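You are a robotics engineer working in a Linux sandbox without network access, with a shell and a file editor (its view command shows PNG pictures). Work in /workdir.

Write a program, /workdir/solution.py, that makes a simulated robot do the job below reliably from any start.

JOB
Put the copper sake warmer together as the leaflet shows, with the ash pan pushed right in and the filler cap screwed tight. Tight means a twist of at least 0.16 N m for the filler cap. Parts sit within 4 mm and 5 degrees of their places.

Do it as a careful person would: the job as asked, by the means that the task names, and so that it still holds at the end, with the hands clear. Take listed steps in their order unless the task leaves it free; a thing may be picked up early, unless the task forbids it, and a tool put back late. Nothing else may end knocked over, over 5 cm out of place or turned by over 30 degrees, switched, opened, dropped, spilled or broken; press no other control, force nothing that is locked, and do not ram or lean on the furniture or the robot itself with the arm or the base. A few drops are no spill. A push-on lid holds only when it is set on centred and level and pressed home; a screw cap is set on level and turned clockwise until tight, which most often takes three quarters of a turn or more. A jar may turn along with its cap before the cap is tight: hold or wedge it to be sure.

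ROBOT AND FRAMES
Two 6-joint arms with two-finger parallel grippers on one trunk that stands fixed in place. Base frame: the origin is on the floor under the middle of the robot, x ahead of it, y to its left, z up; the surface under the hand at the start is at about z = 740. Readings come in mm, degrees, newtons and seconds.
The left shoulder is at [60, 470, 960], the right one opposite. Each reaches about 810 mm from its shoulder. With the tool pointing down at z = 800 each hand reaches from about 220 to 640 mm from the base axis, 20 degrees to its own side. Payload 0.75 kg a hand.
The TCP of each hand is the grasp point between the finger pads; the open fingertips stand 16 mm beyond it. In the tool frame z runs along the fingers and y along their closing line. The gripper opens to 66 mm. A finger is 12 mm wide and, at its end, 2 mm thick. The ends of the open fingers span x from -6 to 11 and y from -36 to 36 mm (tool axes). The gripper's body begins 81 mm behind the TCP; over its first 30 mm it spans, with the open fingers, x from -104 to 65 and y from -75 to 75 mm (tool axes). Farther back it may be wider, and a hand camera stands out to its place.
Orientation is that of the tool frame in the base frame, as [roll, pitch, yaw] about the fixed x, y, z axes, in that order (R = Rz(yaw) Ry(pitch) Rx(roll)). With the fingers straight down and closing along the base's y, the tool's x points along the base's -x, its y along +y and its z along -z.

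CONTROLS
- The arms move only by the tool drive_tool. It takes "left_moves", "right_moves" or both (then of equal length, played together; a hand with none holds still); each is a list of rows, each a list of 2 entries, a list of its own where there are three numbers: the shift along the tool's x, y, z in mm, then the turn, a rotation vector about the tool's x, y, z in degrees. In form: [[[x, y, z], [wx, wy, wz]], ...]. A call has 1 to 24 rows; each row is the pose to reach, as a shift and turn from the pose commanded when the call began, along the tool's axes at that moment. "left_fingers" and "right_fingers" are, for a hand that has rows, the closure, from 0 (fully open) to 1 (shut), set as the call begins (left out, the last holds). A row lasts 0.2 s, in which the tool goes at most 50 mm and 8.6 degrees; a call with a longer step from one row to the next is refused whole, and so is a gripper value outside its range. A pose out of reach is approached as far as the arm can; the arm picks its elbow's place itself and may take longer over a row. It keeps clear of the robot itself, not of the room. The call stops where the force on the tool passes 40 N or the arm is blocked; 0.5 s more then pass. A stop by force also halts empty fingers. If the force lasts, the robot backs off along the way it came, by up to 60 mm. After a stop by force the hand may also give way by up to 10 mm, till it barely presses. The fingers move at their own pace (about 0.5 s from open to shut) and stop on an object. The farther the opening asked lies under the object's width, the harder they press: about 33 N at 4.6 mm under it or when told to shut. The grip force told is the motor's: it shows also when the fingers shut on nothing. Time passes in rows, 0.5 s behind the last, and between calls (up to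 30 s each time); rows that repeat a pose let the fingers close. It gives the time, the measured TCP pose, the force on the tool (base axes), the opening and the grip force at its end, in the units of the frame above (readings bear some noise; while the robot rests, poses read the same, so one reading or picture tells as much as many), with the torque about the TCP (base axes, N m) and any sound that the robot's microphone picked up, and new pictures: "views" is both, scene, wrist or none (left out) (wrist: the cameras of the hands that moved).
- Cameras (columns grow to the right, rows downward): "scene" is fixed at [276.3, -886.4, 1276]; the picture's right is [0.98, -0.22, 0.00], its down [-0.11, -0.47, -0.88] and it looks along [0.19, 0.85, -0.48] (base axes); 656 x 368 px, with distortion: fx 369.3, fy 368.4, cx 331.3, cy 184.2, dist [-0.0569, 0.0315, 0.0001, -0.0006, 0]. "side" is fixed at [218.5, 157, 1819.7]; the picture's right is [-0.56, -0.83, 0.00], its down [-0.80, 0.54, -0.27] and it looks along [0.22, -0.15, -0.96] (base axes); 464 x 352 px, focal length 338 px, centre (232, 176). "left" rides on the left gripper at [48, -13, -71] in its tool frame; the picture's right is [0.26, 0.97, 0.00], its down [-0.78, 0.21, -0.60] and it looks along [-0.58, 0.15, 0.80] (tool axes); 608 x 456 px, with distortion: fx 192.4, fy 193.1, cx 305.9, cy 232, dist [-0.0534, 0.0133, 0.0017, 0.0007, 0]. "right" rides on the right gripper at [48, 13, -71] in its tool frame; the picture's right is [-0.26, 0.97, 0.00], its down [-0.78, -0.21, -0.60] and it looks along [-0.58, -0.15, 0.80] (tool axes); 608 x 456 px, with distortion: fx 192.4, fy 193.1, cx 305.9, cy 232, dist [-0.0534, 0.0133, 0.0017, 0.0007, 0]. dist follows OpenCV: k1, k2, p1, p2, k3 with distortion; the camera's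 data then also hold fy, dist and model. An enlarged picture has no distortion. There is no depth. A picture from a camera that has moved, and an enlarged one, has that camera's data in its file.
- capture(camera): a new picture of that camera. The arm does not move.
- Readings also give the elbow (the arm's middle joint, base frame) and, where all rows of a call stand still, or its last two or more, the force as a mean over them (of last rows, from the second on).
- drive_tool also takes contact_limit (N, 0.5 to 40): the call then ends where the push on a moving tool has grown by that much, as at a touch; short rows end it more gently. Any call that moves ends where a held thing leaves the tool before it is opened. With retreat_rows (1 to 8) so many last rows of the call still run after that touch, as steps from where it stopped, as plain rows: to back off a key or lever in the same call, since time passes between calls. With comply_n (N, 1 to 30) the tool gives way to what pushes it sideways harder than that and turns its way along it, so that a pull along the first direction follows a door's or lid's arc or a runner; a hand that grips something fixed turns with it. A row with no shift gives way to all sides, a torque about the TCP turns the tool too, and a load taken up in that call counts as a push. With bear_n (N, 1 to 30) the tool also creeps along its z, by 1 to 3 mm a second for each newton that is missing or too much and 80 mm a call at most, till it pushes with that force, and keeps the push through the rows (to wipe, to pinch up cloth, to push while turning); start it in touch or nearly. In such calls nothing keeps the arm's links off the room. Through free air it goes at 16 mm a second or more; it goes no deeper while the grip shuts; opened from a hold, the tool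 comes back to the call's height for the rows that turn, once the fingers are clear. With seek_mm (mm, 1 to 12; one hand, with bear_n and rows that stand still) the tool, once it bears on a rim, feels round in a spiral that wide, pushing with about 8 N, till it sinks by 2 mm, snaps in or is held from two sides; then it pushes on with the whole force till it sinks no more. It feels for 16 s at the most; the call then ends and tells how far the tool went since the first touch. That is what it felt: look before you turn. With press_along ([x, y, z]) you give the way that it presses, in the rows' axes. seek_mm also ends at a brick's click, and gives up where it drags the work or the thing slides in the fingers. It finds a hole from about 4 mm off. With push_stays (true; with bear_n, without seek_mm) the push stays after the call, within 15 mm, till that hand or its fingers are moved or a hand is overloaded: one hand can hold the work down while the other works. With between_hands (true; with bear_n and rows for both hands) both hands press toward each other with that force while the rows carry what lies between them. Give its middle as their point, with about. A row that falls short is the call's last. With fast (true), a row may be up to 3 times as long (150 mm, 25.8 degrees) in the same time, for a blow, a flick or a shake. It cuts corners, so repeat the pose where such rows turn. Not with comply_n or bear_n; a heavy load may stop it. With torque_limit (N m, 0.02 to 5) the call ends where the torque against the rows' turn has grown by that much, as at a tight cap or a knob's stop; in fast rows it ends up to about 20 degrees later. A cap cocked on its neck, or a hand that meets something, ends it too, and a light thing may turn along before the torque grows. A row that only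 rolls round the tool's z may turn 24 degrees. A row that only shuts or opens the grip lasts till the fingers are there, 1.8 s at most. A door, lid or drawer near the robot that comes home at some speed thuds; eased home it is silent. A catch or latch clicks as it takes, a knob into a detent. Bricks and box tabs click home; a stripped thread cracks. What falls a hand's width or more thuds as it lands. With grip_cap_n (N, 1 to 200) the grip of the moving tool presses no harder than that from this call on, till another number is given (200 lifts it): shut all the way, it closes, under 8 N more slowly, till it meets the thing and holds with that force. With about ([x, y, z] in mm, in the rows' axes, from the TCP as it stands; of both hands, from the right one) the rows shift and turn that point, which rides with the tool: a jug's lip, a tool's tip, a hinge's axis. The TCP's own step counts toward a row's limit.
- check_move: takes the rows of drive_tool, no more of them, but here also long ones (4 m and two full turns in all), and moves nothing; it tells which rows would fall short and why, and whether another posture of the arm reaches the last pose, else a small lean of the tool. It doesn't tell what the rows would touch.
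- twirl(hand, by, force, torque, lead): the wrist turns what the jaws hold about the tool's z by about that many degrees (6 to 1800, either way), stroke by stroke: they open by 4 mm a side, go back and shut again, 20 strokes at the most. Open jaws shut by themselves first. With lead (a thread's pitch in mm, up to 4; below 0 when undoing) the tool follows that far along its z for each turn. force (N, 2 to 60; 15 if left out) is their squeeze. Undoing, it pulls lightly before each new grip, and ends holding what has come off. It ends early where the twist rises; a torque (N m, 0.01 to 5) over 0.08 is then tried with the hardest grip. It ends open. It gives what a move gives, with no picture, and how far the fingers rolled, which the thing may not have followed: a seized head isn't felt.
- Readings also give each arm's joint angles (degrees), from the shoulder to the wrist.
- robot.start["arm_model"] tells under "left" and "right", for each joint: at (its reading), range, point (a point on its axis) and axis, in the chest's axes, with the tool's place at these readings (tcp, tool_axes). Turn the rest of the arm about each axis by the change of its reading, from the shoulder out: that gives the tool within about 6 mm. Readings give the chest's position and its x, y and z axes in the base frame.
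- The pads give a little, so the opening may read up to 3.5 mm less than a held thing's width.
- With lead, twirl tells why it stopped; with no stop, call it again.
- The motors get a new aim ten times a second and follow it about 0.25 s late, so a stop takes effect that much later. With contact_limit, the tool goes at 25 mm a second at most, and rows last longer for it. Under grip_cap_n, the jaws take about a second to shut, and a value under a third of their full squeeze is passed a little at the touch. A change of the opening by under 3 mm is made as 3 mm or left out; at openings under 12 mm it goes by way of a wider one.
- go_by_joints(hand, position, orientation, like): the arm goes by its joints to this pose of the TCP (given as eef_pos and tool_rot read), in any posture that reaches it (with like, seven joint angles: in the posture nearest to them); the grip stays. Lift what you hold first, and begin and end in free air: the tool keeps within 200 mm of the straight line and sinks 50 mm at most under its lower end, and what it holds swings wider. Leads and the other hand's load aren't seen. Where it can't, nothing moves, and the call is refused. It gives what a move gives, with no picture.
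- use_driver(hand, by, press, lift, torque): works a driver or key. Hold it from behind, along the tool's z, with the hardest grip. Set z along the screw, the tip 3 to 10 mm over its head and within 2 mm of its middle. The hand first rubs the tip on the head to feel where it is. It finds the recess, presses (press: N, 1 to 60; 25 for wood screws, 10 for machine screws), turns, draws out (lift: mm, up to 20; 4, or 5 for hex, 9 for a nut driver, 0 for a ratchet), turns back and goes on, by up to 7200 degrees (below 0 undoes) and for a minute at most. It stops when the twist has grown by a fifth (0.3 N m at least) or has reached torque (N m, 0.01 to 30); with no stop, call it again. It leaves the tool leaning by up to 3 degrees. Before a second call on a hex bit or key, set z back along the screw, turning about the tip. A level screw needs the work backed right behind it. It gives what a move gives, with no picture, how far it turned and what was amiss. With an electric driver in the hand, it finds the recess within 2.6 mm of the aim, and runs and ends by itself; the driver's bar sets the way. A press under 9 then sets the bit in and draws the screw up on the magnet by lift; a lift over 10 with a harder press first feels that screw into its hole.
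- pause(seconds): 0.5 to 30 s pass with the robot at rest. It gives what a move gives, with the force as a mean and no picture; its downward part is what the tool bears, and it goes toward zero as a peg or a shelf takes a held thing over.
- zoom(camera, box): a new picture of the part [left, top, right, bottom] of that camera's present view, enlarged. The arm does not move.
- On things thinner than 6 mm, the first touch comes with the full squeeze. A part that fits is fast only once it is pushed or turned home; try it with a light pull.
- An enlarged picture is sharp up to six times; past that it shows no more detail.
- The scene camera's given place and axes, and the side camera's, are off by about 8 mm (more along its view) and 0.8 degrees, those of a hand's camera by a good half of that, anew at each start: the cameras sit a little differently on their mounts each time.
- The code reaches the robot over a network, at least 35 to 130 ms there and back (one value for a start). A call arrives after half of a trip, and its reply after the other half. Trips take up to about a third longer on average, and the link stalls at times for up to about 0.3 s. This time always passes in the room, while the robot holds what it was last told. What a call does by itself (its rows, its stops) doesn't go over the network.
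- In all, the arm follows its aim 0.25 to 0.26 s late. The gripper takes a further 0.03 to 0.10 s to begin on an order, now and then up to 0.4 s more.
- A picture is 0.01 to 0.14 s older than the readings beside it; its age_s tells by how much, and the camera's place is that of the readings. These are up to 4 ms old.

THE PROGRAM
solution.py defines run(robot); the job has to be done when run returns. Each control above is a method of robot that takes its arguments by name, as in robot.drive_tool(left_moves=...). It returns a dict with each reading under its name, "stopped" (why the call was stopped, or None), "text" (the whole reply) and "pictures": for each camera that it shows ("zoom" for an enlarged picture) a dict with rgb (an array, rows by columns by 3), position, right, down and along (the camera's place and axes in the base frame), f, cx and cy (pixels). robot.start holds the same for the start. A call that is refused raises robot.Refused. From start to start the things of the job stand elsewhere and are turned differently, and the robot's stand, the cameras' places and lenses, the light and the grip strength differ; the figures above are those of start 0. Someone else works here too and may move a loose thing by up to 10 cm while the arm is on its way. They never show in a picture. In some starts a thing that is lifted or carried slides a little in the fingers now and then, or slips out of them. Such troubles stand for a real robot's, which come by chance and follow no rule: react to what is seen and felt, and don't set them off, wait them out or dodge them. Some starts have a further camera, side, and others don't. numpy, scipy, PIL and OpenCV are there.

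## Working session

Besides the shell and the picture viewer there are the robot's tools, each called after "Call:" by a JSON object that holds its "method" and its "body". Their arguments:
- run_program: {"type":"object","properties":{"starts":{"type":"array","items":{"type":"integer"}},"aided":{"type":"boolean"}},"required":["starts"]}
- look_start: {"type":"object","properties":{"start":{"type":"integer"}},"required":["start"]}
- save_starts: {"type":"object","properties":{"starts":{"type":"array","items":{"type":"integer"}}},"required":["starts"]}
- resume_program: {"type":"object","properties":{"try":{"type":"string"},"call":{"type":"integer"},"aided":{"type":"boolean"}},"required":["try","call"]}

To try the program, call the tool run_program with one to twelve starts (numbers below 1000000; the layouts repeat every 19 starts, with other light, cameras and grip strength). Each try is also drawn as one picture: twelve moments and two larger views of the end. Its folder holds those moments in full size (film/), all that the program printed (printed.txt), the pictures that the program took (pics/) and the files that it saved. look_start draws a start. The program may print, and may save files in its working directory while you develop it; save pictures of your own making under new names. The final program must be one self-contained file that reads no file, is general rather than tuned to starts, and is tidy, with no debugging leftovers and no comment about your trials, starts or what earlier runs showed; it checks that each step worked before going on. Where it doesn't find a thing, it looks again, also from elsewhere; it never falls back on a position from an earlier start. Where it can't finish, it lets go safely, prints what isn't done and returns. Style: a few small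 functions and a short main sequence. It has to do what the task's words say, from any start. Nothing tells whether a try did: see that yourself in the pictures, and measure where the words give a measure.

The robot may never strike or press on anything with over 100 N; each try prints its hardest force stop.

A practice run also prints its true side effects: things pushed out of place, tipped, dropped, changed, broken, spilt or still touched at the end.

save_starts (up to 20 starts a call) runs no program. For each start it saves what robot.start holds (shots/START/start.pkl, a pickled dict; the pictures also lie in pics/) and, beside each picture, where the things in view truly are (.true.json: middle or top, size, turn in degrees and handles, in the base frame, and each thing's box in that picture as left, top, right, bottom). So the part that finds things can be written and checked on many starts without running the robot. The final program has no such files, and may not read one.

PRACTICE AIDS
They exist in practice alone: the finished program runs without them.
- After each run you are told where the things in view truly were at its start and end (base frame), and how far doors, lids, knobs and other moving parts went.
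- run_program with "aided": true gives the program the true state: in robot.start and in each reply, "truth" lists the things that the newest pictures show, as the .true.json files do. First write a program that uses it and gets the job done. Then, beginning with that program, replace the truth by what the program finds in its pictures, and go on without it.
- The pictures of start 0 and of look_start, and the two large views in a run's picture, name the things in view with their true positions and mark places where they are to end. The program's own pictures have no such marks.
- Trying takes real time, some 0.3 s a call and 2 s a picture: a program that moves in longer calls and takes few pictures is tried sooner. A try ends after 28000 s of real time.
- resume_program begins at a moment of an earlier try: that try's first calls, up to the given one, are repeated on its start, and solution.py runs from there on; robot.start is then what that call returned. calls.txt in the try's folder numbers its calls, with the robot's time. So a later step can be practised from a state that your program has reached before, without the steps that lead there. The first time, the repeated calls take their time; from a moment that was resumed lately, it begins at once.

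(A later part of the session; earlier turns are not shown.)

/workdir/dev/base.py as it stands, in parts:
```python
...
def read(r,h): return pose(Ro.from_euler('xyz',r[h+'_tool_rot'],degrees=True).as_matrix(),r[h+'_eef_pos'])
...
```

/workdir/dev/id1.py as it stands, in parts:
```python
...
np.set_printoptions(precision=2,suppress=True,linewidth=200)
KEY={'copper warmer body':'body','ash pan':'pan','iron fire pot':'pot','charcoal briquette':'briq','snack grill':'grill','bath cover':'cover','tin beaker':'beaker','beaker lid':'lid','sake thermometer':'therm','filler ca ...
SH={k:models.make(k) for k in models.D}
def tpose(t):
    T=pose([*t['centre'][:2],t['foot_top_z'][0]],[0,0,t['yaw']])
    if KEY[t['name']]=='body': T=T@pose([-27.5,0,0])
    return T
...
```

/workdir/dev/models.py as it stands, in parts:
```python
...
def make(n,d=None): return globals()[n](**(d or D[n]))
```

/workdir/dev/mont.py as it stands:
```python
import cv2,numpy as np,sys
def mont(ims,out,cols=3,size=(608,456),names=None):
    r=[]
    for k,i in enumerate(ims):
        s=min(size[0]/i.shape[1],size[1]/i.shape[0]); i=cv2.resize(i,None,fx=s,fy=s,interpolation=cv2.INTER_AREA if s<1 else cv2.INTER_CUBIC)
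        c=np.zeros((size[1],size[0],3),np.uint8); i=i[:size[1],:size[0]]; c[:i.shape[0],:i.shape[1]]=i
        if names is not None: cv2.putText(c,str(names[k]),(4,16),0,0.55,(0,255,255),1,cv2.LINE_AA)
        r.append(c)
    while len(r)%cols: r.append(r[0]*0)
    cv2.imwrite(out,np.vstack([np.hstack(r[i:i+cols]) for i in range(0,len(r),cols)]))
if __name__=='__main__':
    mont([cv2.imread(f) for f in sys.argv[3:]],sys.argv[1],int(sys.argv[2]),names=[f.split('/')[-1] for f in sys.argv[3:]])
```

```bash
mkdir -p /workdir/src; cd /workdir/src; cat > a_geometry.py <<'E'
"""Puts the copper sake warmer together with two soft arms and their hand cameras.

Lengths are in mm and angles in degrees. A pose is a 4 x 4 matrix; a twist is a shift and a
rotation vector. Every part is known by its edges. One Kalman filter holds the poses of the parts
together with the errors of the arms' readings, and each picture corrects both.
"""
import itertools

import cv2
import numpy as np
from numpy.linalg import inv, norm, solve
from scipy.spatial import ConvexHull
from scipy.spatial.transform import Rotation

TABLE = 740.0
UP = np.array([0.0, 0.0, 1.0])
RANDOM = np.random.default_rng(0)


class GiveUp(Exception):
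    """A step cannot be finished."""


# ---------------------------------------------------------------- geometry

def pose(shift=(0, 0, 0), turn=(0, 0, 0)):
    T = np.eye(4)
    T[:3, :3] = cv2.Rodrigues(np.radians(np.array(turn, float)))[0]
    T[:3, 3] = shift
    return T


def rotvec(T):
    return Rotation.from_matrix(T[:3, :3]).as_rotvec(degrees=True)


def apply(T, points):
    return np.asarray(points, float) @ T[:3, :3].T + T[:3, 3]


def unit(v):
    return v / (norm(v, axis=-1, keepdims=True) + 1e-9)


def heading(v):
    return np.degrees(np.arctan2(v[1], v[0]))


def wrap(angle, period=360):
    return (angle + period / 2) % period - period / 2


def nudge(d):
    return pose(d[:3], d[3:])


def gap(A, B):
    """The twist from A to B, in the axes of A."""
    D = inv(A) @ B
    return np.r_[D[:3, 3], rotvec(D)]


def twist(A, B):
    """The twist from A to B, in base axes."""
    return np.r_[B[:3, 3] - A[:3, 3], rotvec(B @ inv(A))]


def twisted(T, d):
    out = pose(turn=d[3:]) @ T
    out[:3, 3] = T[:3, 3] + d[:3]
    return out


def raised(T, height):
    return pose(UP * height) @ T


def adjoint(T):
    """Maps a twist in the frame T to the same motion in the frame above it."""
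    R = T[:3, :3]
    return np.block([[R, np.radians(np.cross(T[:3, 3], R.T).T)], [0 * R, R]])


E
cat > b_shapes.py <<'E'
# ---------------------------------------------------------------- shapes

class Shape:
    """Edge points with their directions, upright cylinders, and convex solids that hide things."""

    def __init__(self, step=2.5):
        self.step, self.drums, self.solids = step, [], []
        self.edges, self.corners = np.zeros((0, 6)), np.zeros((0, 3))

    def line(self, *points):
        for a, b in zip(np.array(points, float), np.array(points[1:], float)):
            n = int(norm(b - a) / self.step) + 1
            along = a + (np.arange(n)[:, None] + 0.5) / n * (b - a)
            self.edges = np.vstack([self.edges, np.c_[along, np.tile(unit(b - a), (n, 1))]])
        return self

    def ring(self, r, z, x=0, y=0):
        a = np.linspace(0, 2 * np.pi, max(12, int(2 * np.pi * r / self.step)), endpoint=False)
        c, s = np.cos(a), np.sin(a)
        self.edges = np.vstack([self.edges, np.c_[x + r * c, y + r * s, z + 0 * a, -s, c, 0 * a]])
        return self

    def rect(self, x0, x1, y0, y1, z):
        return self.line((x0, y0, z), (x1, y0, z), (x1, y1, z), (x0, y1, z), (x0, y0, z))

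    def panel(self, x0, x1, y, z0, z1):
        return self.line((x0, y, z0), (x1, y, z0), (x1, y, z1), (x0, y, z1), (x0, y, z0))

    def solid(self, points):
        self.corners = np.vstack([self.corners, points])
        self.solids.append(np.unique(ConvexHull(points).equations.round(4), axis=0))
        return self

    def block(self, x0, x1, y0, y1, z0, z1):
        return self.solid(list(itertools.product((x0, x1), (y0, y1), (z0, z1))))

    def box(self, x0, x1, y0, y1, z0, z1, foot=True):
        for x, y in itertools.product((x0, x1), (y0, y1)):
            self.line((x, y, z0), (x, y, z1))
        if foot:
            self.rect(x0, x1, y0, y1, z0)
        return self.rect(x0, x1, y0, y1, z1).block(x0, x1, y0, y1, z0, z1)

    def drum(self, r, z0, z1, x=0, y=0):
        self.drums.append((x, y, r, z0, z1))
        a = np.arange(20) * np.pi / 10
        return self.solid(np.vstack([np.c_[x + r * np.cos(a), y + r * np.sin(a), z + 0 * a] for z in (z0, z1)]))

    def outline(self, eye):
        """The edge points and the cylinders' sides that are seen from eye."""
        edges = [self.edges]
        for x, y, r, z0, z1 in self.drums:
            reach = np.hypot(eye[0] - x, eye[1] - y)
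            z = np.arange(z0 + self.step / 2, z1, self.step)
            for side in (1, -1) if reach > r else ():
                a = np.arctan2(eye[1] - y, eye[0] - x) + side * np.arccos(r / reach)
                edges.append(np.c_[np.tile([x + r * np.cos(a), y + r * np.sin(a)], (len(z), 1)), z,
                                   np.tile(UP, (len(z), 1))])
        edges = np.vstack(edges)
        return edges[~self.hides(edges[:, :3], eye, -0.15)]

    def hides(self, points, eye, margin):
        hidden = np.zeros(len(points), bool)
        for planes in self.solids:
            a = points @ planes[:, :3].T + planes[:, 3] - margin
            b = planes[:, :3] @ eye + planes[:, 3] - margin
            t = a / (a - b + 1e-12)
            enter = np.where(a > 0, np.where(b > 0, 2, t), 0).max(1)
            hidden |= enter < np.where((b > 0) & (a <= 0), t, 1).min(1)
        return hidden


FIRE_HOLE, NECK, BATH, TOP = -72.0, 165.0, 52.1, 122.0
LEGS = list(itertools.product((-22, 22), (-50, 50)))


def body_shape():
    shape = Shape(4).box(-125.2, 125.2, -70, 70, 0, TOP, foot=False).rect(-12.5, 116.7, -61.8, 61.8, TOP)
    shape.ring(28.7, TOP, FIRE_HOLE).panel(-107.9, -36.8, -70, 7.9, 35.2).panel(18.5, 87.5, -70, 45.4, 81.5)
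    for x, y in LEGS:
        shape.ring(3.5, TOP, FIRE_HOLE + x, y)
    shape.drum(11, 122, 136, NECK).ring(10, 137, NECK).drum(15, 118, 122, NECK).ring(15, 122, NECK)
    return shape.block(125, NECK + 13, -12, 12, 70, 118)


def pan_shape():
    shape = Shape().box(-35, 35, -22.6, 73.5, 0, 24.8).rect(-31.9, 31.9, -19.5, 70.4, 24.8)
    return shape.box(-40, 40, -25.5, -22.6, 0, 31).box(-6.8, 6.8, -73, -25.5, 3, 28)


def pot_shape():
    return Shape().drum(28, 0, 76).ring(28, 75.3).ring(23.2, 76).ring(27.9, 0)


def briquette_shape():
    return Shape().drum(22, 0, 45).ring(22, 45).ring(22, 0).ring(2.9, 45)


def grill_shape():
    shape = Shape().box(-27, 27, -56, 56, 53.7, 63.7).rect(-19, 19, -45, 45, 63.7)
    for x, y in LEGS:
        shape.drum(2.75, 0, 53.7, x, y).ring(2.75, 0, x, y)
    return shape


def cover_shape():
    shape = Shape().box(-69, 69, -66.9, 66.9, 8.1, 11.1).box(-43, -2, -35.6, -22.1, 11.1, 34)
    return shape.ring(24.8, 11.1, -33, 24).ring(24.8, 11.1, 33, 24).ring(3.06, 11.1, 36, -37)


def beaker_shape():
    return Shape().drum(24, 0, 116).ring(24, 115.5).ring(21, 116).ring(24, 0.5)


def lid_shape():
    return Shape(2).drum(25, 7, 11).ring(25, 7).ring(25, 11).ring(23, 13).drum(7, 13, 27).ring(7, 13).ring(6, 29)


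def thermometer_shape():
    return Shape(2).drum(18, 69.7, 82.6).ring(18, 69.7).ring(18, 82.6).ring(16.1, 84).drum(2.2, 0, 69.7)


def cap_shape():
    return Shape(2).drum(15.5, 0, 16).ring(15.5, 0).ring(15.5, 16).ring(13.5, 18.5)


def finger_shape(opening):
    shape = Shape(1.5)
    for side in (-1, 1):
        def at(x, y, z):
            return x, side * (opening / 2 + y), z
        shape.line(at(-13, 3.4, -20), at(-5, 0.4, 17.5), at(5, 0.1, 16), at(12.5, 3.4, -20))
        shape.line(at(5, 1.5, 16), at(12.5, 16, -20))
        shape.solid([at(x, y, z) for x, z, y0, y1 in ((5, 16, 0.2, 1.5), (-5, 17.5, 0.5, 1.5), (16.3, -39, 5.1, 24),
                                                      (-17, -39, 5.1, 24)) for y in (y0, y1)])
        shape.block(-24, 23, *sorted([side * (opening / 2 + 6), side * (opening / 2 + 32)]), -85, -43)
    return shape


E
cat > c_vision.py <<'E'
# ---------------------------------------------------------------- pictures

class View:
    """An undistorted picture, with the arm's reading at that moment."""

    def __init__(self, picture, arm):
        self.rgb, self.f, self.centre = picture["rgb"], picture["f"], np.array([picture["cx"], picture["cy"]])
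        self.size = np.array(self.rgb.shape[1::-1])
        self.tone = cv2.GaussianBlur(np.log(self.rgb.astype(np.float32) + 25), (0, 0), 0.8)
        self.arm, self.reading, self.fields = arm, arm.reading, {}
        self.T = arm.camera.world

    def pixels(self, points):
        return points[..., :2] / np.maximum(points[..., 2:], 1) * self.f + self.centre

    def contains(self, points):
        pixels = self.pixels(points)
        return (points[..., 2] > 15) & (pixels > 3).all(-1) & (pixels < self.size - 4).all(-1)

    def field(self, blur):
        if blur not in self.fields:
            self.fields[blur] = edge_field(self.tone, blur)
        return self.fields[blur]

    def linearise(self, edges, T):
        """The pixels of edge points, the edges' normals there, and the pixels' change with a twist of T."""
        points = apply(T, edges[:, :3])
        slope = np.concatenate([np.tile(np.eye(2), (len(points), 1, 1)), -points[:, :2, None] / points[:, 2:, None]], 2)
        slope = slope * self.f / points[:, 2:, None] @ T[:3, :3]
        tangents = unit((slope @ edges[:, 3:, None])[..., 0])
        change = np.concatenate([slope, np.radians(np.cross(edges[:, None, :3], slope))], 2)
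        return self.pixels(points), tangents[:, ::-1] * [1, -1], change


def sample(image, pixels):
    return cv2.remap(image, pixels.astype(np.float32), None, cv2.INTER_LINEAR, borderMode=cv2.BORDER_REPLICATE)


def doubled(normals):
    """Directions with their angle doubled, so that opposite ones count alike."""
    return np.stack([normals[..., 0] ** 2 - normals[..., 1] ** 2, 2 * normals[..., 0] * normals[..., 1]], -1)


def edge_field(tone, blur):
    smooth = cv2.GaussianBlur(tone, (0, 0), blur)
    gradient = np.stack([cv2.Sobel(smooth, -1, 1, 0), cv2.Sobel(smooth, -1, 0, 1)], -1) / 8
    return doubled(gradient).sum(2) / ((gradient ** 2).sum((2, 3))[..., None] + 0.0015 / blur ** 1.5)


def visible(view, shape, T, screens):
    """The edge points of a shape at T, in the camera's frame, that none of the screens hides."""
    edges = shape.outline(inv(T)[:3, 3])
    edges = edges[view.contains(apply(T, edges[:, :3]))]
    for screen, back in screens:
        edges = edges[~screen.hides(apply(back @ T, edges[:, :3]), back[:3, 3], 0.5)]
    return edges


def guesses(view, edges, T, spread, count):
    """Twists of T, drawn from the covariance spread, at which the edges lie best on the picture's."""
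    pixels, normals, change = view.linearise(edges[::len(edges) // 150 + 1], T)
    scatter = np.linalg.cholesky(spread + 1e-9 * np.eye(6))
    change = change @ scatter
    blurred = np.sqrt((change ** 2).sum((1, 2)).mean())
    best = np.zeros((1, 6))
    for width in (1.2, 0.4, 0.15):
        drawn = np.vstack([best, np.resize(best, (1500, 6)) + RANDOM.normal(0, width, (1500, 6))])
        field = view.field(int(np.clip(blurred * width / 7, 1, 4)))
        found = sample(field, pixels + (drawn @ change.reshape(-1, 6).T).reshape(len(drawn), -1, 2))
        merit = np.einsum("ijk,jk->i", found, doubled(normals)) / len(pixels) - 0.002 * (drawn ** 2).sum(1)
        best = drawn[np.argsort(-merit)[:300]]
        across = best @ np.einsum("ij,ijk->ki", normals, change)
        kept = [0]
        for k in range(len(best)):
            if len(kept) < 15 and abs(across[kept] - across[k]).mean(1).min() > 2:
                kept.append(k)
        best = best[kept]
    return best[:count] @ scatter.T


def edge_peaks(view, pixels, normals, reach):
    """Places and strengths of the picture's edges along each normal."""
    steps = np.arange(-reach - 2, reach + 3)[:, None] * normals[:, None] + pixels[:, None]
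    aside = normals[:, None, ::-1] * [1.5, -1.5]
    profile = sum(sample(view.tone, steps + k * aside) for k in (-1, 0, 1)) / 3
    slope = norm(profile[:, 2:] - profile[:, :-2], axis=2) / 2
    a, b, c = slope[:, :-2], slope[:, 1:-1], slope[:, 2:]
    peak = (b >= a) & (b > c)
    places = np.arange(-reach, reach + 1) + peak * 0.5 * (a - c) / np.minimum(a - 2 * b + c, -1e-9)
    return places, peak * b ** 2 / (b ** 2 + 0.03 ** 2)


def fit(view, edges, T, prior, spread, scales):
    """Pulls the edges onto the picture's. Gives the pose, the share that matches, and the information won."""
    stiffness = inv(spread + 1e-9 * np.eye(6))
    fine = max(0.7, 0.25 * view.f / np.median(apply(T, edges[:, :3])[:, 2]))
    for scale in np.array(scales) * fine:
        pixels, normals, change = view.linearise(edges, T)
        places, strengths = edge_peaks(view, pixels, normals, int(2.5 * scale) + 2)
        J, d, pull = np.einsum("ij,ijk->ik", normals, change), np.zeros(6), stiffness @ gap(T, prior)
        for _ in range(4):
            miss = places - (J @ d)[:, None]
            near = strengths * np.exp(-0.5 * (miss / scale) ** 2)
            weighted = J.T / (near.sum(1) + 0.25) / (3 * scale ** 2)
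            information = weighted * near.sum(1) @ J
            d = solve(stiffness + information, pull + weighted @ (near * places).sum(1))
        T = T @ nudge(d)
    return T, (strengths * np.exp(-0.5 * (miss / (1.4 * fine)) ** 2)).max(1).mean(), information


def best_fit(view, shape, prior, spread, screens, tries=4):
    """The best of several fits round the prior, or None if too little of the shape is in view."""
    edges = visible(view, shape, prior, screens)
    if len(edges) < 25:
        return None
    fits = [fit(view, edges, prior @ nudge(d), prior, spread, (3, 2, 1.3, 1))
            for d in guesses(view, edges, prior, spread, tries)]
    stiffness = inv(spread + 1e-9 * np.eye(6))
    T = max(fits, key=lambda f: f[1] - 0.002 * gap(prior, f[0]) @ stiffness @ gap(prior, f[0]))[0]
    edges = visible(view, shape, T, screens)
    return fit(view, edges, T, prior, spread, (2, 1.3, 1, 1)) if len(edges) >= 25 else None


def top_view(views, height, corner, size, blur):
    """The views' edges laid onto a level plane, in cells of 2 mm."""
    x, y = np.meshgrid(*(corner[k] + 2.0 * np.arange(size[k]) for k in (0, 1)))
    grid = np.stack([x, y, 0 * x + height], -1)
    total, count = 0, 0
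    for view in views:
        points = apply(inv(view.T), grid)
        pixels = view.pixels(points)
        clear = view.contains(points) & (pixels[..., 1] < view.centre[1] - 0.1 * view.f)
        weight = clear * np.minimum(1, view.f / 0.7 / np.maximum(points[..., 2], 1)) ** 2
        total = total + weight[..., None] * edge_field(sample(view.tone, pixels), blur)
        count = count + weight[..., None]
    return (total / (count + 0.5)).astype(np.float32)


def spots(views, part, corner, size, blur=1):
    """Poses on the table where the part's top edges show in the views, the best first."""
    field = top_view(views, TABLE + part.level, corner, size, blur)
    edges = part.shape.edges[abs(part.shape.edges[:, 2] - part.level) < 3.5]
    half = int(norm(edges[:, :2], axis=1).max() / 2) + 2
    yaws = np.arange(0, part.period, 120 * blur / half) if part.period else [0]
    merit, turn = np.full(field.shape[:2], -1.0), np.zeros(field.shape[:2])
    for yaw in yaws:
        R = pose(turn=UP * yaw)[:2, :2]
        columns, rows = (edges[:, :2] @ R.T / 2 + half).round().astype(int).T
        kernel = np.zeros((2 * half + 1, 2 * half + 1, 2), np.float32)
        np.add.at(kernel, (rows, columns), -doubled(edges[:, 3:5] @ R.T) / len(edges))
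        score = sum(cv2.filter2D(field[..., k], -1, kernel[..., k], borderType=cv2.BORDER_CONSTANT) for k in (0, 1))
        turn[score > merit] = yaw
        merit = np.maximum(merit, score)
    rows, columns = np.nonzero(merit == cv2.dilate(merit, np.ones((9, 9))))
    order = np.argsort(-merit[rows, columns])[:25]
    return [(merit[r, c], pose((corner[0] + 2 * c, corner[1] + 2 * r, TABLE + part.foot), UP * turn[r, c]))
            for r, c in zip(rows[order], columns[order])]


E
cat > d_belief.py <<'E'
# ---------------------------------------------------------------- what is where

class Belief:
    """A Kalman filter over the errors of all its members."""

    def __init__(self):
        self.P, self.members = np.zeros((0, 0)), []

    def join(self, member, doubt):
        member.span = slice(len(self.P), len(self.P) + len(doubt))
        self.members.append(member)
        self.P = np.pad(self.P, (0, len(doubt)))
        self.forget(member.span, doubt)

    def forget(self, span, doubt, keep=0.0):
        self.P[span] *= keep
        self.P[:, span] *= keep
        self.P[span, span] += (1 - keep ** 2) * np.diag(np.square(doubt, dtype=float))

    def learn(self, G, d, information):
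        """Takes in a fit that moved the pose, which depends on the errors by G, by the twist d."""
        stiffness = inv(G @ self.P @ G.T + 1e-9 * np.eye(6))
        gain = self.P @ G.T @ stiffness
        self.P -= gain @ (inv(stiffness) - inv(stiffness + information)) @ gain.T
        self.P = (self.P + self.P.T) / 2
        for member in self.members:
            member.correct(gain[member.span] @ d)


class Thing:
    """A rigid thing with a pose in the frame of what carries it, or in the base frame."""

    def __init__(self, belief, shape, carrier=None, T=None, doubt=(0,) * 6):
        self.belief, self.shape, self.carrier, self.T = belief, shape, carrier, T
        belief.join(self, doubt)

    @property
    def world(self):
        return self.T if self.carrier is None else self.carrier.world @ self.T

    def influence(self):
        """How the thing moves in the base frame with each error of the filter."""
        G = np.zeros((6, len(self.belief.P))) if self.carrier is None else self.carrier.influence()
        G[:, self.span] += adjoint(self.world)
        return G

    def correct(self, d):
        if self.T is not None:
            self.T = self.T @ nudge(d)

    def put(self, world, doubt, carrier=None):
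        self.carrier, self.T = carrier, world if carrier is None else inv(carrier.world) @ world
        self.belief.forget(self.span, doubt)


class Part(Thing):
    """level: height of the top edges; period: the turn after which it looks the same, 0 if round."""

    def __init__(self, belief, name, shape, level, period=0, foot=0):
        super().__init__(belief, shape)
        self.name, self.level, self.period, self.foot = name, level, period, foot

    def stand(self, world, doubt):
        """Says that the part stands on the table at about this pose."""
        upright = pose((*world[:2, 3], TABLE + self.foot), UP * heading(world[:, 0]))
        loose = 2 if self.foot else 0.1
        self.put(upright, (doubt, doubt, 2 * loose, loose, loose, min(doubt, 6) if self.period else 0.01))


E
cat > e_arm.py <<'E'
# ---------------------------------------------------------------- arms

def tool_pose(point, yaw, tilt):
    """The fingers at point, leaning by tilt toward the heading yaw, the camera behind them."""
    return pose(point, UP * yaw) @ pose(turn=(0, 180 - tilt, 0))


class Arm:
    """An arm whose readings are off by errors of its joints, their sag, its stand, and a passing rest."""
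    STEADY = (1.5, 1.5, 1.5, 3, 2.5, 3) + (0.1, 0.1, 0.3, 0.3) + (5, 5, 5, 1, 1, 0.01)
    PASSING = (0.7, 0.7, 0.7, 0.15, 0.15, 0.15)
    MOUNT = (4, 4, 7, 0.7, 0.7, 0.7)

    def __init__(self, robot, belief, name):
        self.robot, self.belief, self.name = robot, belief, name
        model, picture = robot.start["arm_model"][name], robot.start["pictures"][name]
        joints = np.array(model["point"] + [model["tcp"]])[[1, 3, 5, 7]]
        self.shoulder = joints[0] + robot.start["chest position"]
        self.upper, self.fore, self.hand = norm(np.diff(joints, axis=0), axis=1)
        self.errors, self.play, self.reading = np.zeros(22), np.zeros(6), None
        belief.join(self, self.STEADY + self.PASSING)
        self.note(robot.start)
        lens = pose(picture["position"])
        lens[:3, :3] = Rotation.from_matrix(np.c_[picture["right"], picture["down"], picture["along"]]).as_matrix()
        self.lens = picture["f"], np.array([picture["cx"], picture["cy"]])
        self.camera = Thing(belief, None, self, inv(self.reading) @ lens, self.MOUNT)
        self.fingers = Thing(belief, finger_shape(self.opening), self, pose(), (1, 1, 1.5, 0.3, 0.3, 0.3))

    def note(self, reply):
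        reading = pose(reply[self.name + "_eef_pos"])
        reading[:3, :3] = Rotation.from_euler("xyz", reply[self.name + "_tool_rot"], degrees=True).as_matrix()
        self.recall(reading)
        self.opening = reply[self.name + "_width"]

    def recall(self, reading):
        """Takes a reading as the present one; the passing errors fade with the way gone."""
        way = 0 if self.reading is None else norm(twist(self.reading, reading) * [1, 1, 1, 3, 3, 3])
        keep = np.exp(-way / 120)
        self.belief.forget(slice(self.span.stop - 6, self.span.stop), self.PASSING, keep)
        self.errors[-6:] *= keep
        self.reading = reading

    def jacobian(self, T):
        """The tool's twist for one degree of each joint, with the elbow up."""
        tip, z = T[:3, 3], T[:3, 2]
        wrist = tip - self.hand * z
        reach, out = norm(wrist - self.shoulder), unit(wrist - self.shoulder)
        across = unit(np.cross(UP, out))
        ahead = (self.upper ** 2 - self.fore ** 2 + reach ** 2) / 2 / reach
        elbow = self.shoulder + ahead * out + np.sqrt(max(self.upper ** 2 - ahead ** 2, 400)) * np.cross(out, across)
        forearm = unit(wrist - elbow)
        axes = np.array([UP, across, across, forearm, unit(np.cross(forearm, z)), z])
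        points = np.array([self.shoulder, self.shoulder, elbow, wrist, wrist, wrist])
        return np.vstack([np.radians(np.cross(axes, tip - points)).T, axes.T])

    def error_model(self, reading):
        J = self.jacobian(reading)
        return np.c_[J, (J * J[2])[:, 1:5], adjoint(pose(self.shoulder - reading[:3, 3])), np.eye(6)]

    @property
    def world(self):
        return twisted(self.reading, self.error_model(self.reading) @ self.errors)

    def influence(self):
        G = np.zeros((6, len(self.belief.P)))
        G[:, self.span] = adjoint(pose(self.world[:3, 3])) @ self.error_model(self.reading)
        return G

    def correct(self, d):
        self.errors += d


E
cat > f_cell.py <<'E'
# ---------------------------------------------------------------- looking

class Scene:
    def __init__(self, robot):
        self.robot, self.belief = robot, Belief()
        self.left, self.right = (Arm(robot, self.belief, name) for name in ("left", "right"))
        self.parts = []
        self.body = self.add("body", body_shape(), TOP, 360)
        self.cover = self.add("bath cover", cover_shape(), 11.1, 360)
        self.pan = self.add("ash pan", pan_shape(), 26, 360)
        self.grill = self.add("grill", grill_shape(), 63.7, 180)
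        self.pot = self.add("fire pot", pot_shape(), 76)
        self.beakers = [self.add("beaker", beaker_shape(), 116) for _ in range(2)]
        self.lids = [self.add("beaker lid", lid_shape(), 12) for _ in range(2)]
        self.briquette = self.add("briquette", briquette_shape(), 45)
        self.thermometer = self.add("thermometer", thermometer_shape(), 85, foot=2)
        self.cap = self.add("filler cap", cap_shape(), 17)

    def add(self, *description, **more):
        self.parts.append(Part(self.belief, *description, **more))
        return self.parts[-1]

    def known(self):
        return [part for part in self.parts if part.T is not None]

    def screens(self, arm, but):
        camera = arm.camera.world
        return [(thing.shape, inv(thing.world) @ camera) for thing in self.known() + [arm.fingers] if thing is not but]

    def compare(self, view, thing):
        """Fits a thing in a view. Gives the share of its edges that match, and what there is to learn."""
        camera = view.arm.camera
        G = inv(adjoint(thing.world)) @ (thing.influence() - camera.influence())
        prior = inv(camera.world) @ thing.world
        found = best_fit(view, thing.shape, prior, G @ self.belief.P @ G.T, self.screens(view.arm, thing))
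        return (None, None) if found is None else (found[1], (G, gap(prior, found[0]), found[2]))

    def match(self, view, thing, enough=0.45):
        """Corrects the belief by a thing in a view, if it is there."""
        share, lesson = self.compare(view, thing)
        if share is None or share < enough:
            return False
        self.belief.learn(*lesson)
        view.T = view.arm.camera.world
        return True


E
cd ../dev; cat > build.py <<'E'
import glob
def text(): return ''.join(open(f).read() for f in sorted(glob.glob('/workdir/src/[a-z]_*.py'))).rstrip()+'\n'
def load():
    open('/workdir/dev/main.py','w').write(text())
    import importlib,sys
    sys.path.insert(0,'/workdir/dev'); importlib.invalidate_caches()
    return importlib.import_module('main')
E
cat > dbg.py <<'E'
import pickle,numpy as np,cv2
import build; M=build.load()
from main import *
np.set_printoptions(precision=2,suppress=True,linewidth=220)
KEY={'copper warmer body':'body','ash pan':'ash pan','iron fire pot':'fire pot','charcoal briquette':'briquette','snack grill':'grill','bath cover':'bath cover','tin beaker':'beaker','beaker lid':'beaker lid','sake thermometer':'thermometer','filler cap':'filler cap'}
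def tpose(t):
    T=pose([*t['centre'][:2],t['foot_top_z'][0]],[0,0,t['yaw']])
    return T@pose([-27.5,0,0]) if KEY[t['name']]=='body' else T
class Fake:
    def __init__(s,start): s.start=start
def overlay(S,view,things,k=1,gain=.6,text=''):
    im=(255*(view.rgb[:,:,::-1]/255.)**gain).astype(np.uint8); im=cv2.resize(im,None,fx=k,fy=k,interpolation=cv2.INTER_CUBIC)
    for th in things:
        th,T,col=th if isinstance(th,tuple) else (th,inv(view.arm.camera.world)@th.world,(0,255,0))
        E=visible(view,th.shape,T,S.screens(view.arm,th))
        for u in (view.pixels(apply(T,E[:,:3]))+.5)*k-.5: cv2.circle(im,tuple((u*16).round().astype(int)),10,col,-1,cv2.LINE_AA,4)
    cv2.putText(im,text,(4,im.shape[0]-8),0,.55,(0,255,255),1,cv2.LINE_AA)
    return im
def undistorted(p,f=None):
    K=np.array([[p['f'],0,p['cx']],[0,p['fy'],p['cy']],[0,0,1]]); K2=K.copy(); K2[1,1]=p['f']
    return dict(p,rgb=cv2.undistort(p['rgb'],K,np.array(p['dist']),None,K2))
E
cat > t1.py <<'E'
from dbg import *
from mont import mont
import time
L=pickle.load(open('../runs/009_start1/log.pkl','rb')); S=Scene(Fake(L[0][2])); ims=[]
for i in(3,5,7,9,11,15,17,19,21,23):
    a=S.left if i<12 else S.right; a.note(L[i-1][2]); a.fingers.shape=finger_shape(a.opening); v=View(L[i][2]['pictures']['zoom'],a)
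    t=time.time(); sh,les=S.compare(v,a.fingers); S.match(v,a.fingers,.3); print(i,round(sh,2),les[1],(inv(a.fingers.T)@a.camera.T)[:3,3],round(time.time()-t,2))
    ims.append(overlay(S,v,[a.fingers]))
mont([ims[k] for k in(0,2,4,5,7,9)],'/tmp/a.png',3,(608,454))
E
python3 t1.py
```

```text
3 0.75 [-3.8   3.01 12.06 -0.34  0.01 -0.71] [ 53.51 -15.09 -83.5 ] 0.11
5 0.78 [-0.18 -0.01  0.22  0.02 -0.13 -0.05] [ 53.51 -15.07 -83.83] 0.06
7 0.75 [-0.04  0.11 -0.05  0.   -0.08  0.06] [ 53.41 -15.25 -83.86] 0.06
9 0.7 [ 0.06  0.05 -0.34  0.08 -0.09  0.13] [ 53.18 -15.54 -83.58] 0.07
11 0.16 [ 0.01 -0.02 -0.06 -0.02  0.   -0.02] [ 53.18 -15.54 -83.58] 0.06
15 0.7 [ 2.37 -1.73 11.34  0.28  0.01  0.15] [ 46.26  13.99 -81.83] 0.1
17 0.69 [-0.11  0.04  0.3   0.19 -0.07  0.09] [ 46.29  13.6  -82.22] 0.06
19 0.67 [-0.1  -0.01  0.3   0.16 -0.05  0.07] [ 46.33  13.32 -82.61] 0.07
21 0.74 [-0.07  0.01  0.19  0.12 -0.05  0.07] [ 46.36  13.08 -82.86] 0.06
23 0.38 [ 0.05  0.   -0.29 -0.03 -0.03 -0.02] [ 46.25  13.14 -82.59] 0.07
```

View /tmp/a.png

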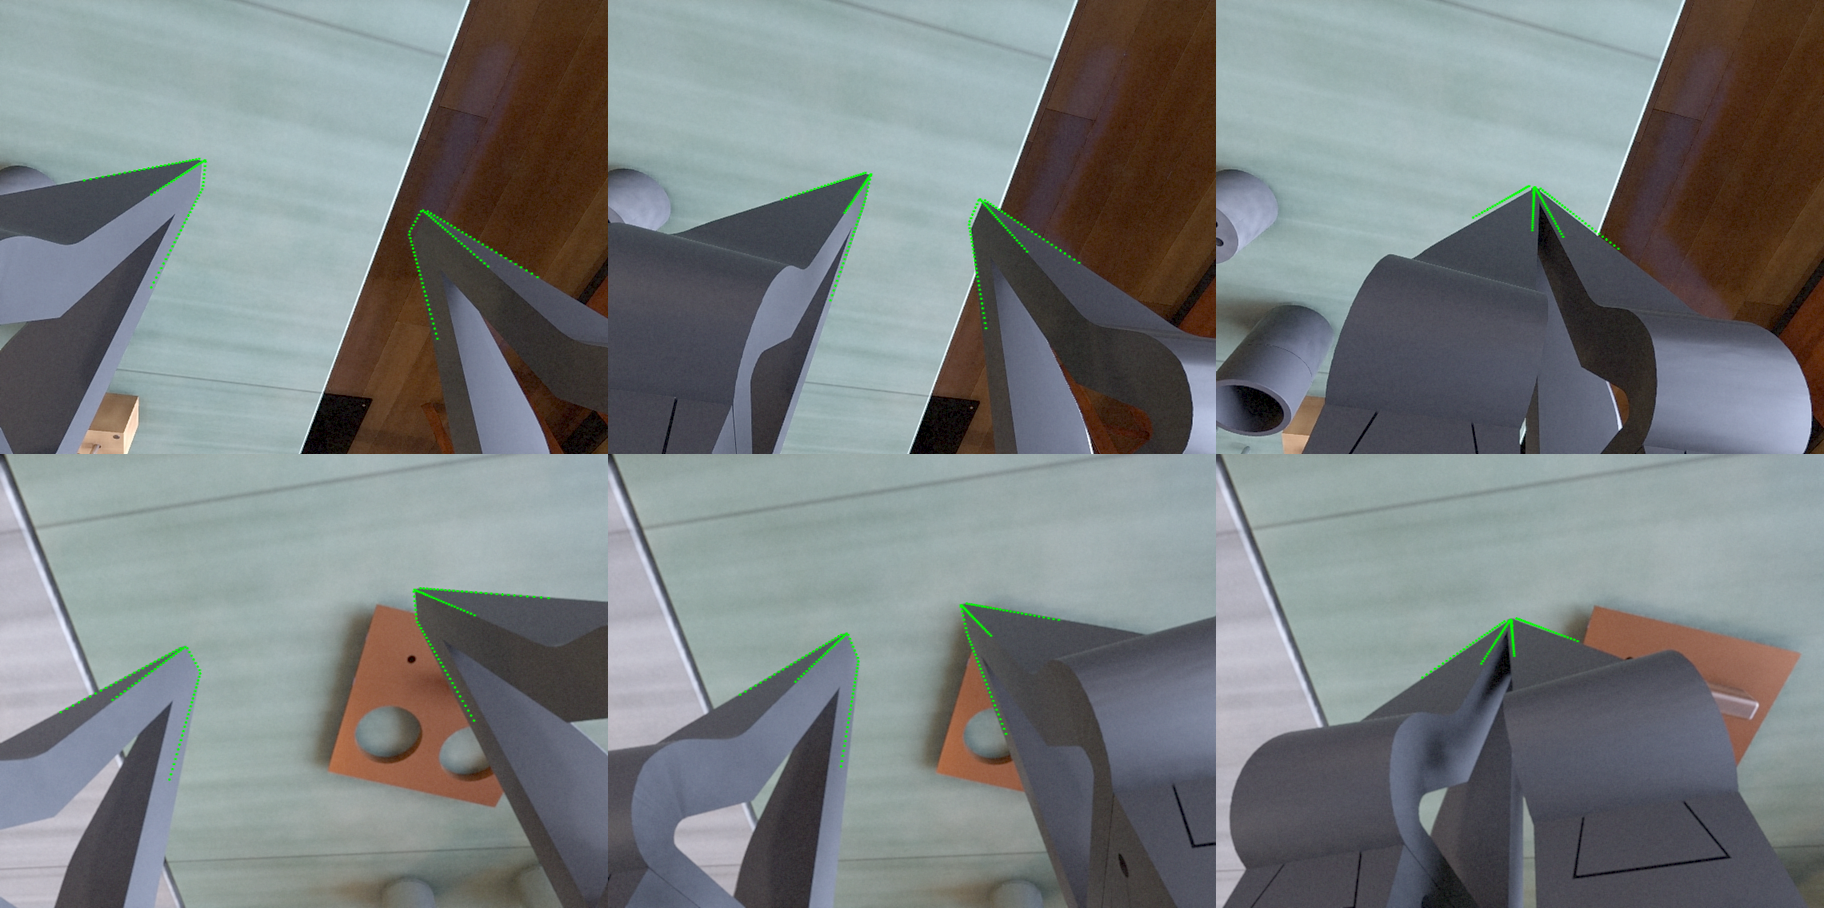

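```bash
cd /workdir/src; python3 - <<'E'
s=open('b_shapes.py').read()
s=s.replace("""        edges = np.vstack(edges)
        return edges[~self.hides(edges[:, :3], eye, -0.15)]
""","""        return np.vstack(edges)
""").replace("The edge points and the cylinders' sides that are seen from eye.","The edge points, with the cylinders' sides as they are seen from eye.")
open('b_shapes.py','w').write(s)
s=open('c_vision.py').read()
s=s.replace("""    edges = shape.outline(inv(T)[:3, 3])
    edges = edges[view.contains(apply(T, edges[:, :3]))]
""","""    eye = inv(T)[:3, 3]
    edges = shape.outline(eye)
    edges = edges[view.contains(apply(T, edges[:, :3]))]
    edges = edges[~shape.hides(edges[:, :3], eye, -0.15)]
""")
open('c_vision.py','w').write(s)
E
cd ../dev; cat > dims.py <<'E'
from dbg import *
def refine(make,D,sd,groups,scales=(4,3,2,1.5,1,1,.8),verbose=True):
    """groups: list of dict(T=T_cam_obj, S=prior cov, views=[(view,args,screens)]). make(*args,**D)."""
    keys=[k for k in D if sd.get(k,sd.get('*',0))>0]; D=dict(D); D0=dict(D); n=len(keys); N=n+6*len(groups)
    for g in groups: g['T0']=g['T']
    for sc in scales:
        H=np.zeros((N,N)); b=np.zeros(N); cache={}; shares=[]
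        for i,k in enumerate(keys): w=1/sd.get(k,sd.get('*'))**2; H[i,i]=w; b[i]=w*(D0[k]-D[k])
        for gi,g in enumerate(groups):
            sl=np.r_[np.arange(n),n+6*gi+np.arange(6)]; W=inv(g['S']); H[np.ix_(sl[n:],sl[n:])]+=W; b[sl[n:]]+=W@gap(g['T'],g['T0']); T=g['T']; eye=inv(T)[:3,3]
            for v,args,screens in g['views']:
                if args not in cache: cache[args]=[make(*args,**D)]+[make(*args,**{**D,k:D[k]+1e-3}) for k in keys]
                shp=cache[args]; E=shp[0].outline(eye); ok=v.contains(apply(T,E[:,:3]))&~shp[0].hides(E[:,:3],eye,-.15)
                for s,back in screens: ok[ok]&=~s.hides(apply(back@T,E[ok,:3]),back[:3,3],.5)
                if ok.sum()<5: continue
                U,nr,ch=v.linearise(E[ok],T); JD=[]
                for s in shp[1:]:
                    E2=s.outline(eye); JD.append(((v.pixels(apply(T,E2[ok,:3]))-U)*nr).sum(1)/1e-3 if len(E2)==len(E) else np.zeros(ok.sum()))
                J=np.c_[np.array(JD).T,np.einsum('ij,ijk->ik',nr,ch)]
                pl,st=edge_peaks(v,U,nr,int(2.5*sc)+2); near=st*np.exp(-.5*(pl/sc)**2); w=J.T/(near.sum(1)+.25)/(3*sc**2)
                H[np.ix_(sl,sl)]+=w*near.sum(1)@J; b[sl]+=w@(near*pl).sum(1); shares.append((st*np.exp(-.5*pl**2)).max(1).mean())
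        d=solve(H,b)
        for i,k in enumerate(keys): D[k]+=d[i]
        for gi,g in enumerate(groups): g['T']=g['T']@nudge(d[n+6*gi:n+6*gi+6])
    e=np.sqrt(np.diag(inv(H)))
    if verbose: print(' '.join(f'{k}={D[k]:.2f}({e[i]:.2f})' for i,k in enumerate(keys)),'share',np.mean(shares).round(3))
    return D
E
cat > fg3.py <<'E'
from dims import *
from mont import mont
def fing(opening,tx,ty,tz,fx,fy,fz,nx,ny,bx,by,oy,ox,oty,ax,az,ay,hx,gx):
    shape=Shape(1.5)
    for side in(-1,1):
        at=lambda x,y,z:(x,side*(opening/2+y),z)
        shape.line(at(bx,by,-25),at(fx,fy,fz),at(tx,ty,tz),at(nx,ny,-25)).line(at(tx,oty,tz),at(ox,oy,-25))
        shape.line(at(hx,ny,-25),at(ax,ay,az),at(gx,by,-25))
        shape.solid([at(x,y+.3,z) for x,z,y0,y1 in((tx-.3,tz-.3,ty,oty-.5),(fx+.3,fz-.3,fy,fy+.5),(nx-.3,-25,ny,oy-1),(bx+.3,-25,by,oy-1)) for y in(y0,y1)])
        shape.block(-24,23,*sorted([side*(opening/2+6),side*(opening/2+32)]),-85,-43)
    return shape
D=dict(tx=5,ty=.1,tz=16,fx=-5,fy=.4,fz=17.5,nx=13.5,ny=3.8,bx=-14,by=3.8,oy=18,ox=13.5,oty=1.5,ax=.4,az=-5,ay=1.5,hx=4.5,gx=-4)
sd={'*':2,'tz':0,'tx':0}
L=pickle.load(open('../runs/009_start1/log.pkl','rb')); S=Scene(Fake(L[0][2])); MM=pickle.load(open('fg1.pkl','rb')); G=[]
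for a,idx,d in((S.left,(3,5,7,9,11),[-1.5,.6,-8,0,-.34,-.3]),(S.right,(15,17,19,21,23),[.46,7.4,-6.8,.26,.54,0])):
    C=a.camera.T.copy(); C[:3,3]=[48,-13 if a is S.left else 13,-71]
    G.append(dict(T=inv(C@nudge(np.array(d))),S=np.diag([8,8,8,.5,.5,.5])**2,views=[(View(L[i][2]['pictures']['zoom'],a),(L[i-1][2][a.name+'_width'],),[]) for i in idx]))
for k in range(2): D=refine(fing,D,sd,G,scales=(3,3,2,2,1.5,1,1,.8,.8))
print([inv(g['T'])[:3,3] for g in G])
ims=[]
for g in G:
    for v,args,_ in g['views'][::2]:
        v.arm.fingers.shape=fing(*args,**D); ims.append(overlay(S,v,[(v.arm.fingers,g['T'],(0,255,0))]))
mont([i[90:400,100:520] for i in ims],'/tmp/a.png',3,(560,413))
# mounts over many starts
X=[]
for s in range(19):
    st=pickle.load(open(f'../shots/{s}/start.pkl','rb')); S=Scene(Fake(st))
    for a in(S.left,S.right):
        a.fingers.shape=fing(a.opening,**D); v=View(undistorted(st['pictures'][a.name]),a); C=a.camera.T.copy()
        sh,les=S.compare(v,a.fingers); S.match(v,a.fingers,.3); C2=inv(a.fingers.T)@a.camera.T
        X.append(np.r_[sh,C2[:3,3]-C[:3,3],gap(C,C2)])
X=np.array(X); print(np.sort(X[:,0])); ok=X[:,0]>.5; print(X[ok].mean(0),X[ok].std(0))
E
python3 fg3.py
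```

```text
ty=-0.06(0.06) fx=-5.22(0.20) fy=-0.05(0.08) fz=16.31(0.52) nx=13.69(0.27) ny=3.13(0.08) bx=-18.04(0.40) by=3.46(0.08) oy=17.25(0.26) ox=14.09(0.28) oty=1.10(0.17) ax=-0.03(0.22) az=-4.54(0.60) ay=1.26(0.07) hx=4.24(0.27) gx=-3.65(0.37) share 0.662
ty=-0.03(0.06) fx=-5.12(0.20) fy=-0.03(0.07) fz=16.12(0.52) nx=13.79(0.27) ny=3.10(0.08) bx=-18.23(0.40) by=3.52(0.08) oy=17.29(0.26) ox=14.13(0.28) oty=1.06(0.17) ax=-0.80(0.19) az=-1.54(0.52) ay=1.19(0.07) hx=4.35(0.27) gx=-4.76(0.36) share 0.674
[array([ 52.06, -14.88, -79.09]), array([ 46.43,  13.1 , -80.96])]
[0.73 0.74 0.74 0.74 0.75 0.75 0.76 0.76 0.77 0.77 0.77 0.77 0.77 0.77 0.78 0.78 0.79 0.79 0.79 0.79 0.8  0.81 0.81 0.81 0.81 0.81 0.81 0.82 0.82 0.82 0.82 0.82 0.83 0.83 0.83 0.83 0.84 0.85]
[ 0.79 -2.26 -0.44 -0.37 -0.58  2.02  1.04 -0.36  0.04 -0.02] [0.03 3.16 2.26 4.31 2.15 2.79 4.6  0.31 0.42 0.4 ]
```

View /tmp/a.png

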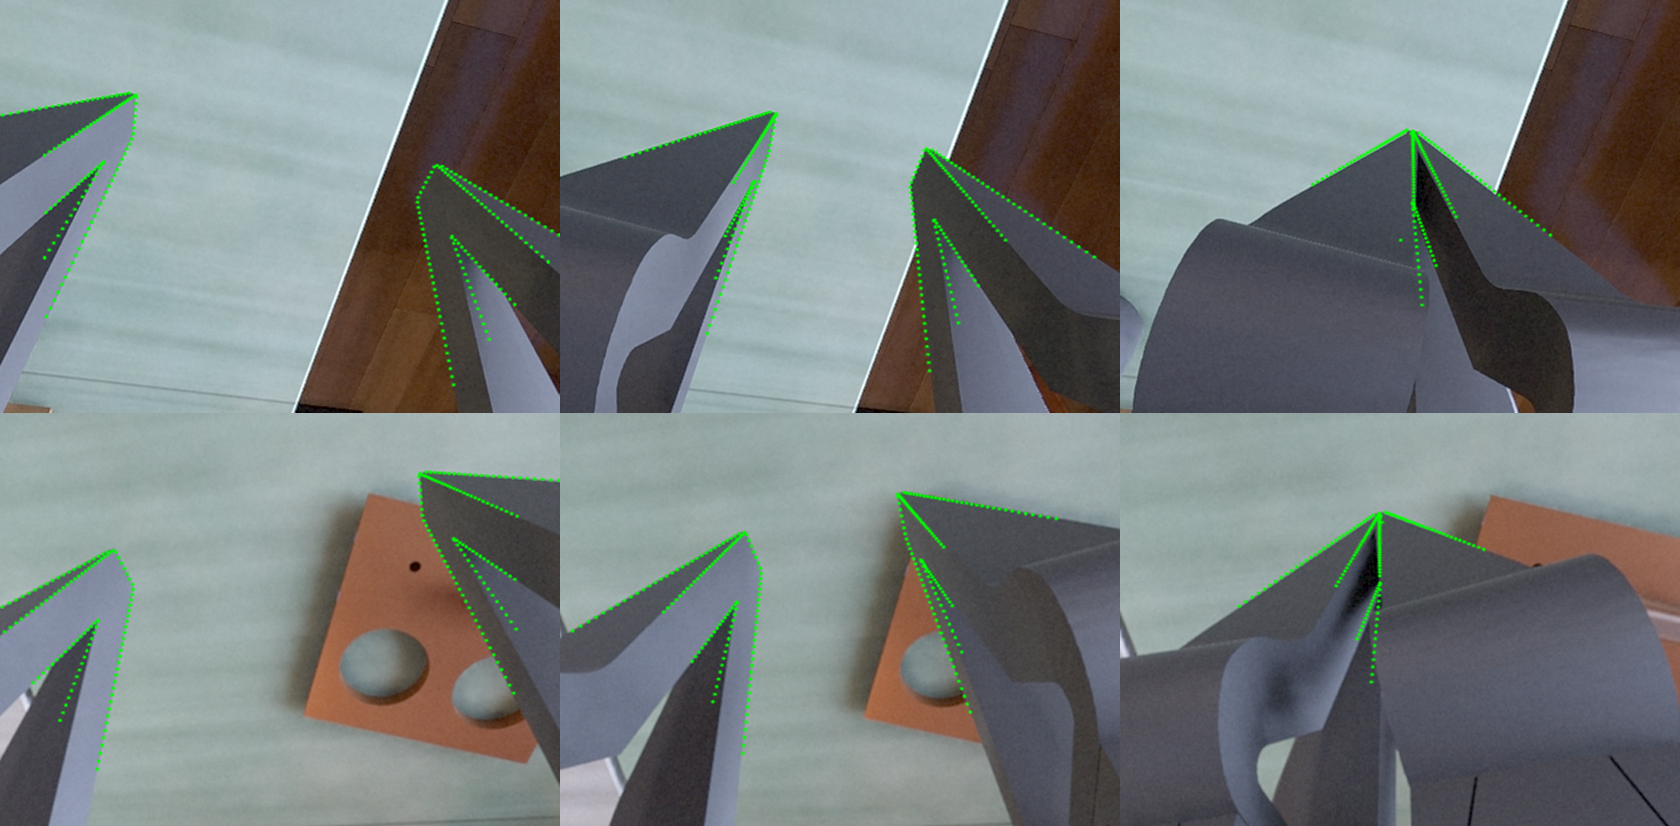

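```bash
cd /workdir/src; python3 - <<'E'
s=open('b_shapes.py').read()
a=s.index("def finger_shape")
s=s[:a]+'''def finger_shape(opening):
    shape = Shape(1.5)
    for side in (-1, 1):
        def at(x, y, z):
            return x, side * (opening / 2 + y), z
        shape.line(at(-15.9, 3.5, -24.6), at(-2.8, 0, 16.4), at(7.3, 0, 16.4), at(16.1, 3.1, -24.6))
        shape.line(at(7.3, 1.1, 16.4), at(16.4, 17.3, -24.6))
        section = ((7.2, 16.3, 0.1, 1), (-2.7, 16.3, 0.1, 1), (19, -39, 4.4, 22.5), (-20, -39, 4.9, 22.5))
        shape.solid([at(x, y, z) for x, z, inner, outer in section for y in (inner, outer)])
        shape.solid([at(x, y, z) for x in (-25, 25) for y in (6, 32) for z in (-85, -42)])
    return shape


'''
open('b_shapes.py','w').write(s)
s=open('e_arm.py').read().replace("MOUNT = (4, 4, 7, 0.7, 0.7, 0.7)","MOUNT = (3, 3, 6, 0.6, 0.6, 0.6)")
open('e_arm.py','w').write(s)
E
cd ../dev; cat > t2.py <<'E'
from dbg import *
from mont import mont
import time,sys
s=int(sys.argv[1])
L=pickle.load(open(f'../runs/007_start{s}/log.pkl','rb')); S=Scene(Fake(L[0][2])); truth=pickle.load(open('../truth19.pkl','rb'))[s]
for t in truth:
    if t['name'] in KEY:
        p=[p for p in S.parts if p.name==KEY[t['name']] and p.T is None][0]; p.stand(tpose(t),.6); p.truth=p.T.copy()
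ims=[]
for a in(S.left,S.right):
    v=View(undistorted(L[0][2]['pictures'][a.name]),a); S.match(v,a.fingers); c0=(inv(a.fingers.T)@a.camera.T)[:3,3]
    J=[];INN=[]
    for i,e in enumerate(L):
        r=e[2]
        if e[0]=='drive_tool' and a.name in r.get('pictures',{}):
            a.note(r); pics=[undistorted(r['pictures'][a.name])]
            for e2 in L[i+1:i+4]:
                if e2[0]!='zoom': break
                if e2[2]['pictures']['zoom']['f']>300: pics.append(e2[2]['pictures']['zoom'])
            C0=a.camera.world; out=[]; t0=time.time()
            for p in pics:
                v=View(p,a)
                for part in S.parts:
                    sh,les=S.compare(v,part)
                    if sh is not None:
                        if sh>.45: S.belief.learn(*les)
                        if p is pics[0]: out.append(f'{part.name[:4]}{sh:.2f}')
            X=pose(apply(C0,[0,0,250])); C1=a.camera.world; inn=twist(X,C1@inv(C0)@X); INN.append(inn); J.append(a.errors[-6:].copy())
            if len(J)<5 or len(sys.argv)>2: print(a.name,i,inn,' '.join(out),round(time.time()-t0,1))
    print(a.name,'innov rms',np.array(INN)[8:].std(0),'passing',np.array(J).std(0)); print(a.errors[:16]); print('cam',a.camera.T[:3,3],'finger',gap(pose(),a.fingers.T),c0)
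print([(p.name[:4],gap(p.truth,p.T)[[0,1,2,5]].round(1)) for p in S.parts])
E
python3 t2.py 1
```

```text
left 2 [ 2.76  2.71  4.79  2.79 -2.48 -0.7 ] body0.70 ash 0.62 gril0.70 fire0.60 briq0.84 ther0.69 0.4
left 6 [-0.91 -2.96 -0.66 -0.45 -0.12 -0.02] body0.77 ash 0.61 gril0.78 fire0.55 beak0.61 beak0.61 beak0.80 briq0.81 ther0.68 fill0.80 0.5
left 9 [ 0.13 -0.13  0.17  0.02 -0.07  0.03] body0.78 ash 0.63 gril0.74 fire0.61 beak0.57 beak0.71 beak0.81 briq0.92 ther0.67 fill0.80 0.5
left 13 [ 0.1  -0.52 -0.49  0.09  0.04 -0.04] body0.86 bath0.80 ash 0.69 gril0.74 fire0.66 beak0.61 beak0.66 beak0.80 beak0.79 briq0.91 ther0.77 fill0.82 0.7
left innov rms [0.4  0.46 0.37 0.12 0.09 0.08] passing [0.3  0.31 0.31 0.08 0.07 0.06]
[-0.79  0.09  0.42  2.5  -2.53 -0.61  0.   -0.01 -0.01  0.01 -5.8  -2.06  3.31  0.36 -0.01 -0.  ]
cam [ 55.51 -15.91 -79.57] finger [ 1.21  0.15 -1.09 -0.31  0.1  -0.09] [ 54.57 -15.12 -78.42]
right 94 [ 3.01 -0.15  0.7  -3.99  0.24  6.13] body0.73 bath0.87 beak0.56 beak0.54 beak0.62 beak0.67 0.4
right 98 [-0.4  -3.58  2.24  0.48  0.1   0.14] body0.80 bath0.82 ash 0.59 gril0.47 fire0.48 beak0.58 beak0.56 briq0.48 ther0.29 fill0.69 0.6
right 101 [ 0.29 -2.61 -1.51  0.25 -0.06  0.09] body0.83 ash 0.69 gril0.65 fire0.55 beak0.56 briq0.56 ther0.43 fill0.76 0.4
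right 105 [-0.21  0.72  0.18 -0.36  0.31 -0.12] body0.72 bath0.86 beak0.65 beak0.60 beak0.63 0.3
right innov rms [0.45 0.41 0.58 0.13 0.14 0.09] passing [0.4  0.44 0.4  0.1  0.09 0.07]
[ 0.81 -0.38 -0.04 -2.85  2.21 -4.45 -0.    0.03  0.   -0.    7.27  3.05 -0.19 -0.35  0.61  0.  ]
cam [ 50.33  14.14 -82.48] finger [ 1.65  0.39 -1.54  0.08  0.11 -0.04] [ 48.8   13.85 -80.55]
[('body', array([ 0.4,  0.1,  2.9, -0.1])), ('bath', array([-0.1,  0.2, -1.6,  0.5])), ('ash ', array([ 0.3, -2.6, -1.3, -0.1])), ('gril', array([-0.3, -0.1, -0.9, -0.4])), ('fire', array([-0.3,  0.8, -0.7,  0. ])), ('beak', array([ 0.6,  0.4, -0. ,  0. ])), ('beak', array([ 0.3,  0.5, -0.3,  0. ])), ('beak', array([ 0.3, -0.3,  0.5, -0. ])), ('beak', array([-0.3, -0.1,  0.4,  0. ])), ('briq', array([-0.6, -0.4,  0.6, -0. ])), ('ther', array([-0.7,  1.7,  1.2,  0. ])), ('fill', array([-0.1, -0.6,  0.5, -0. ]))]
```

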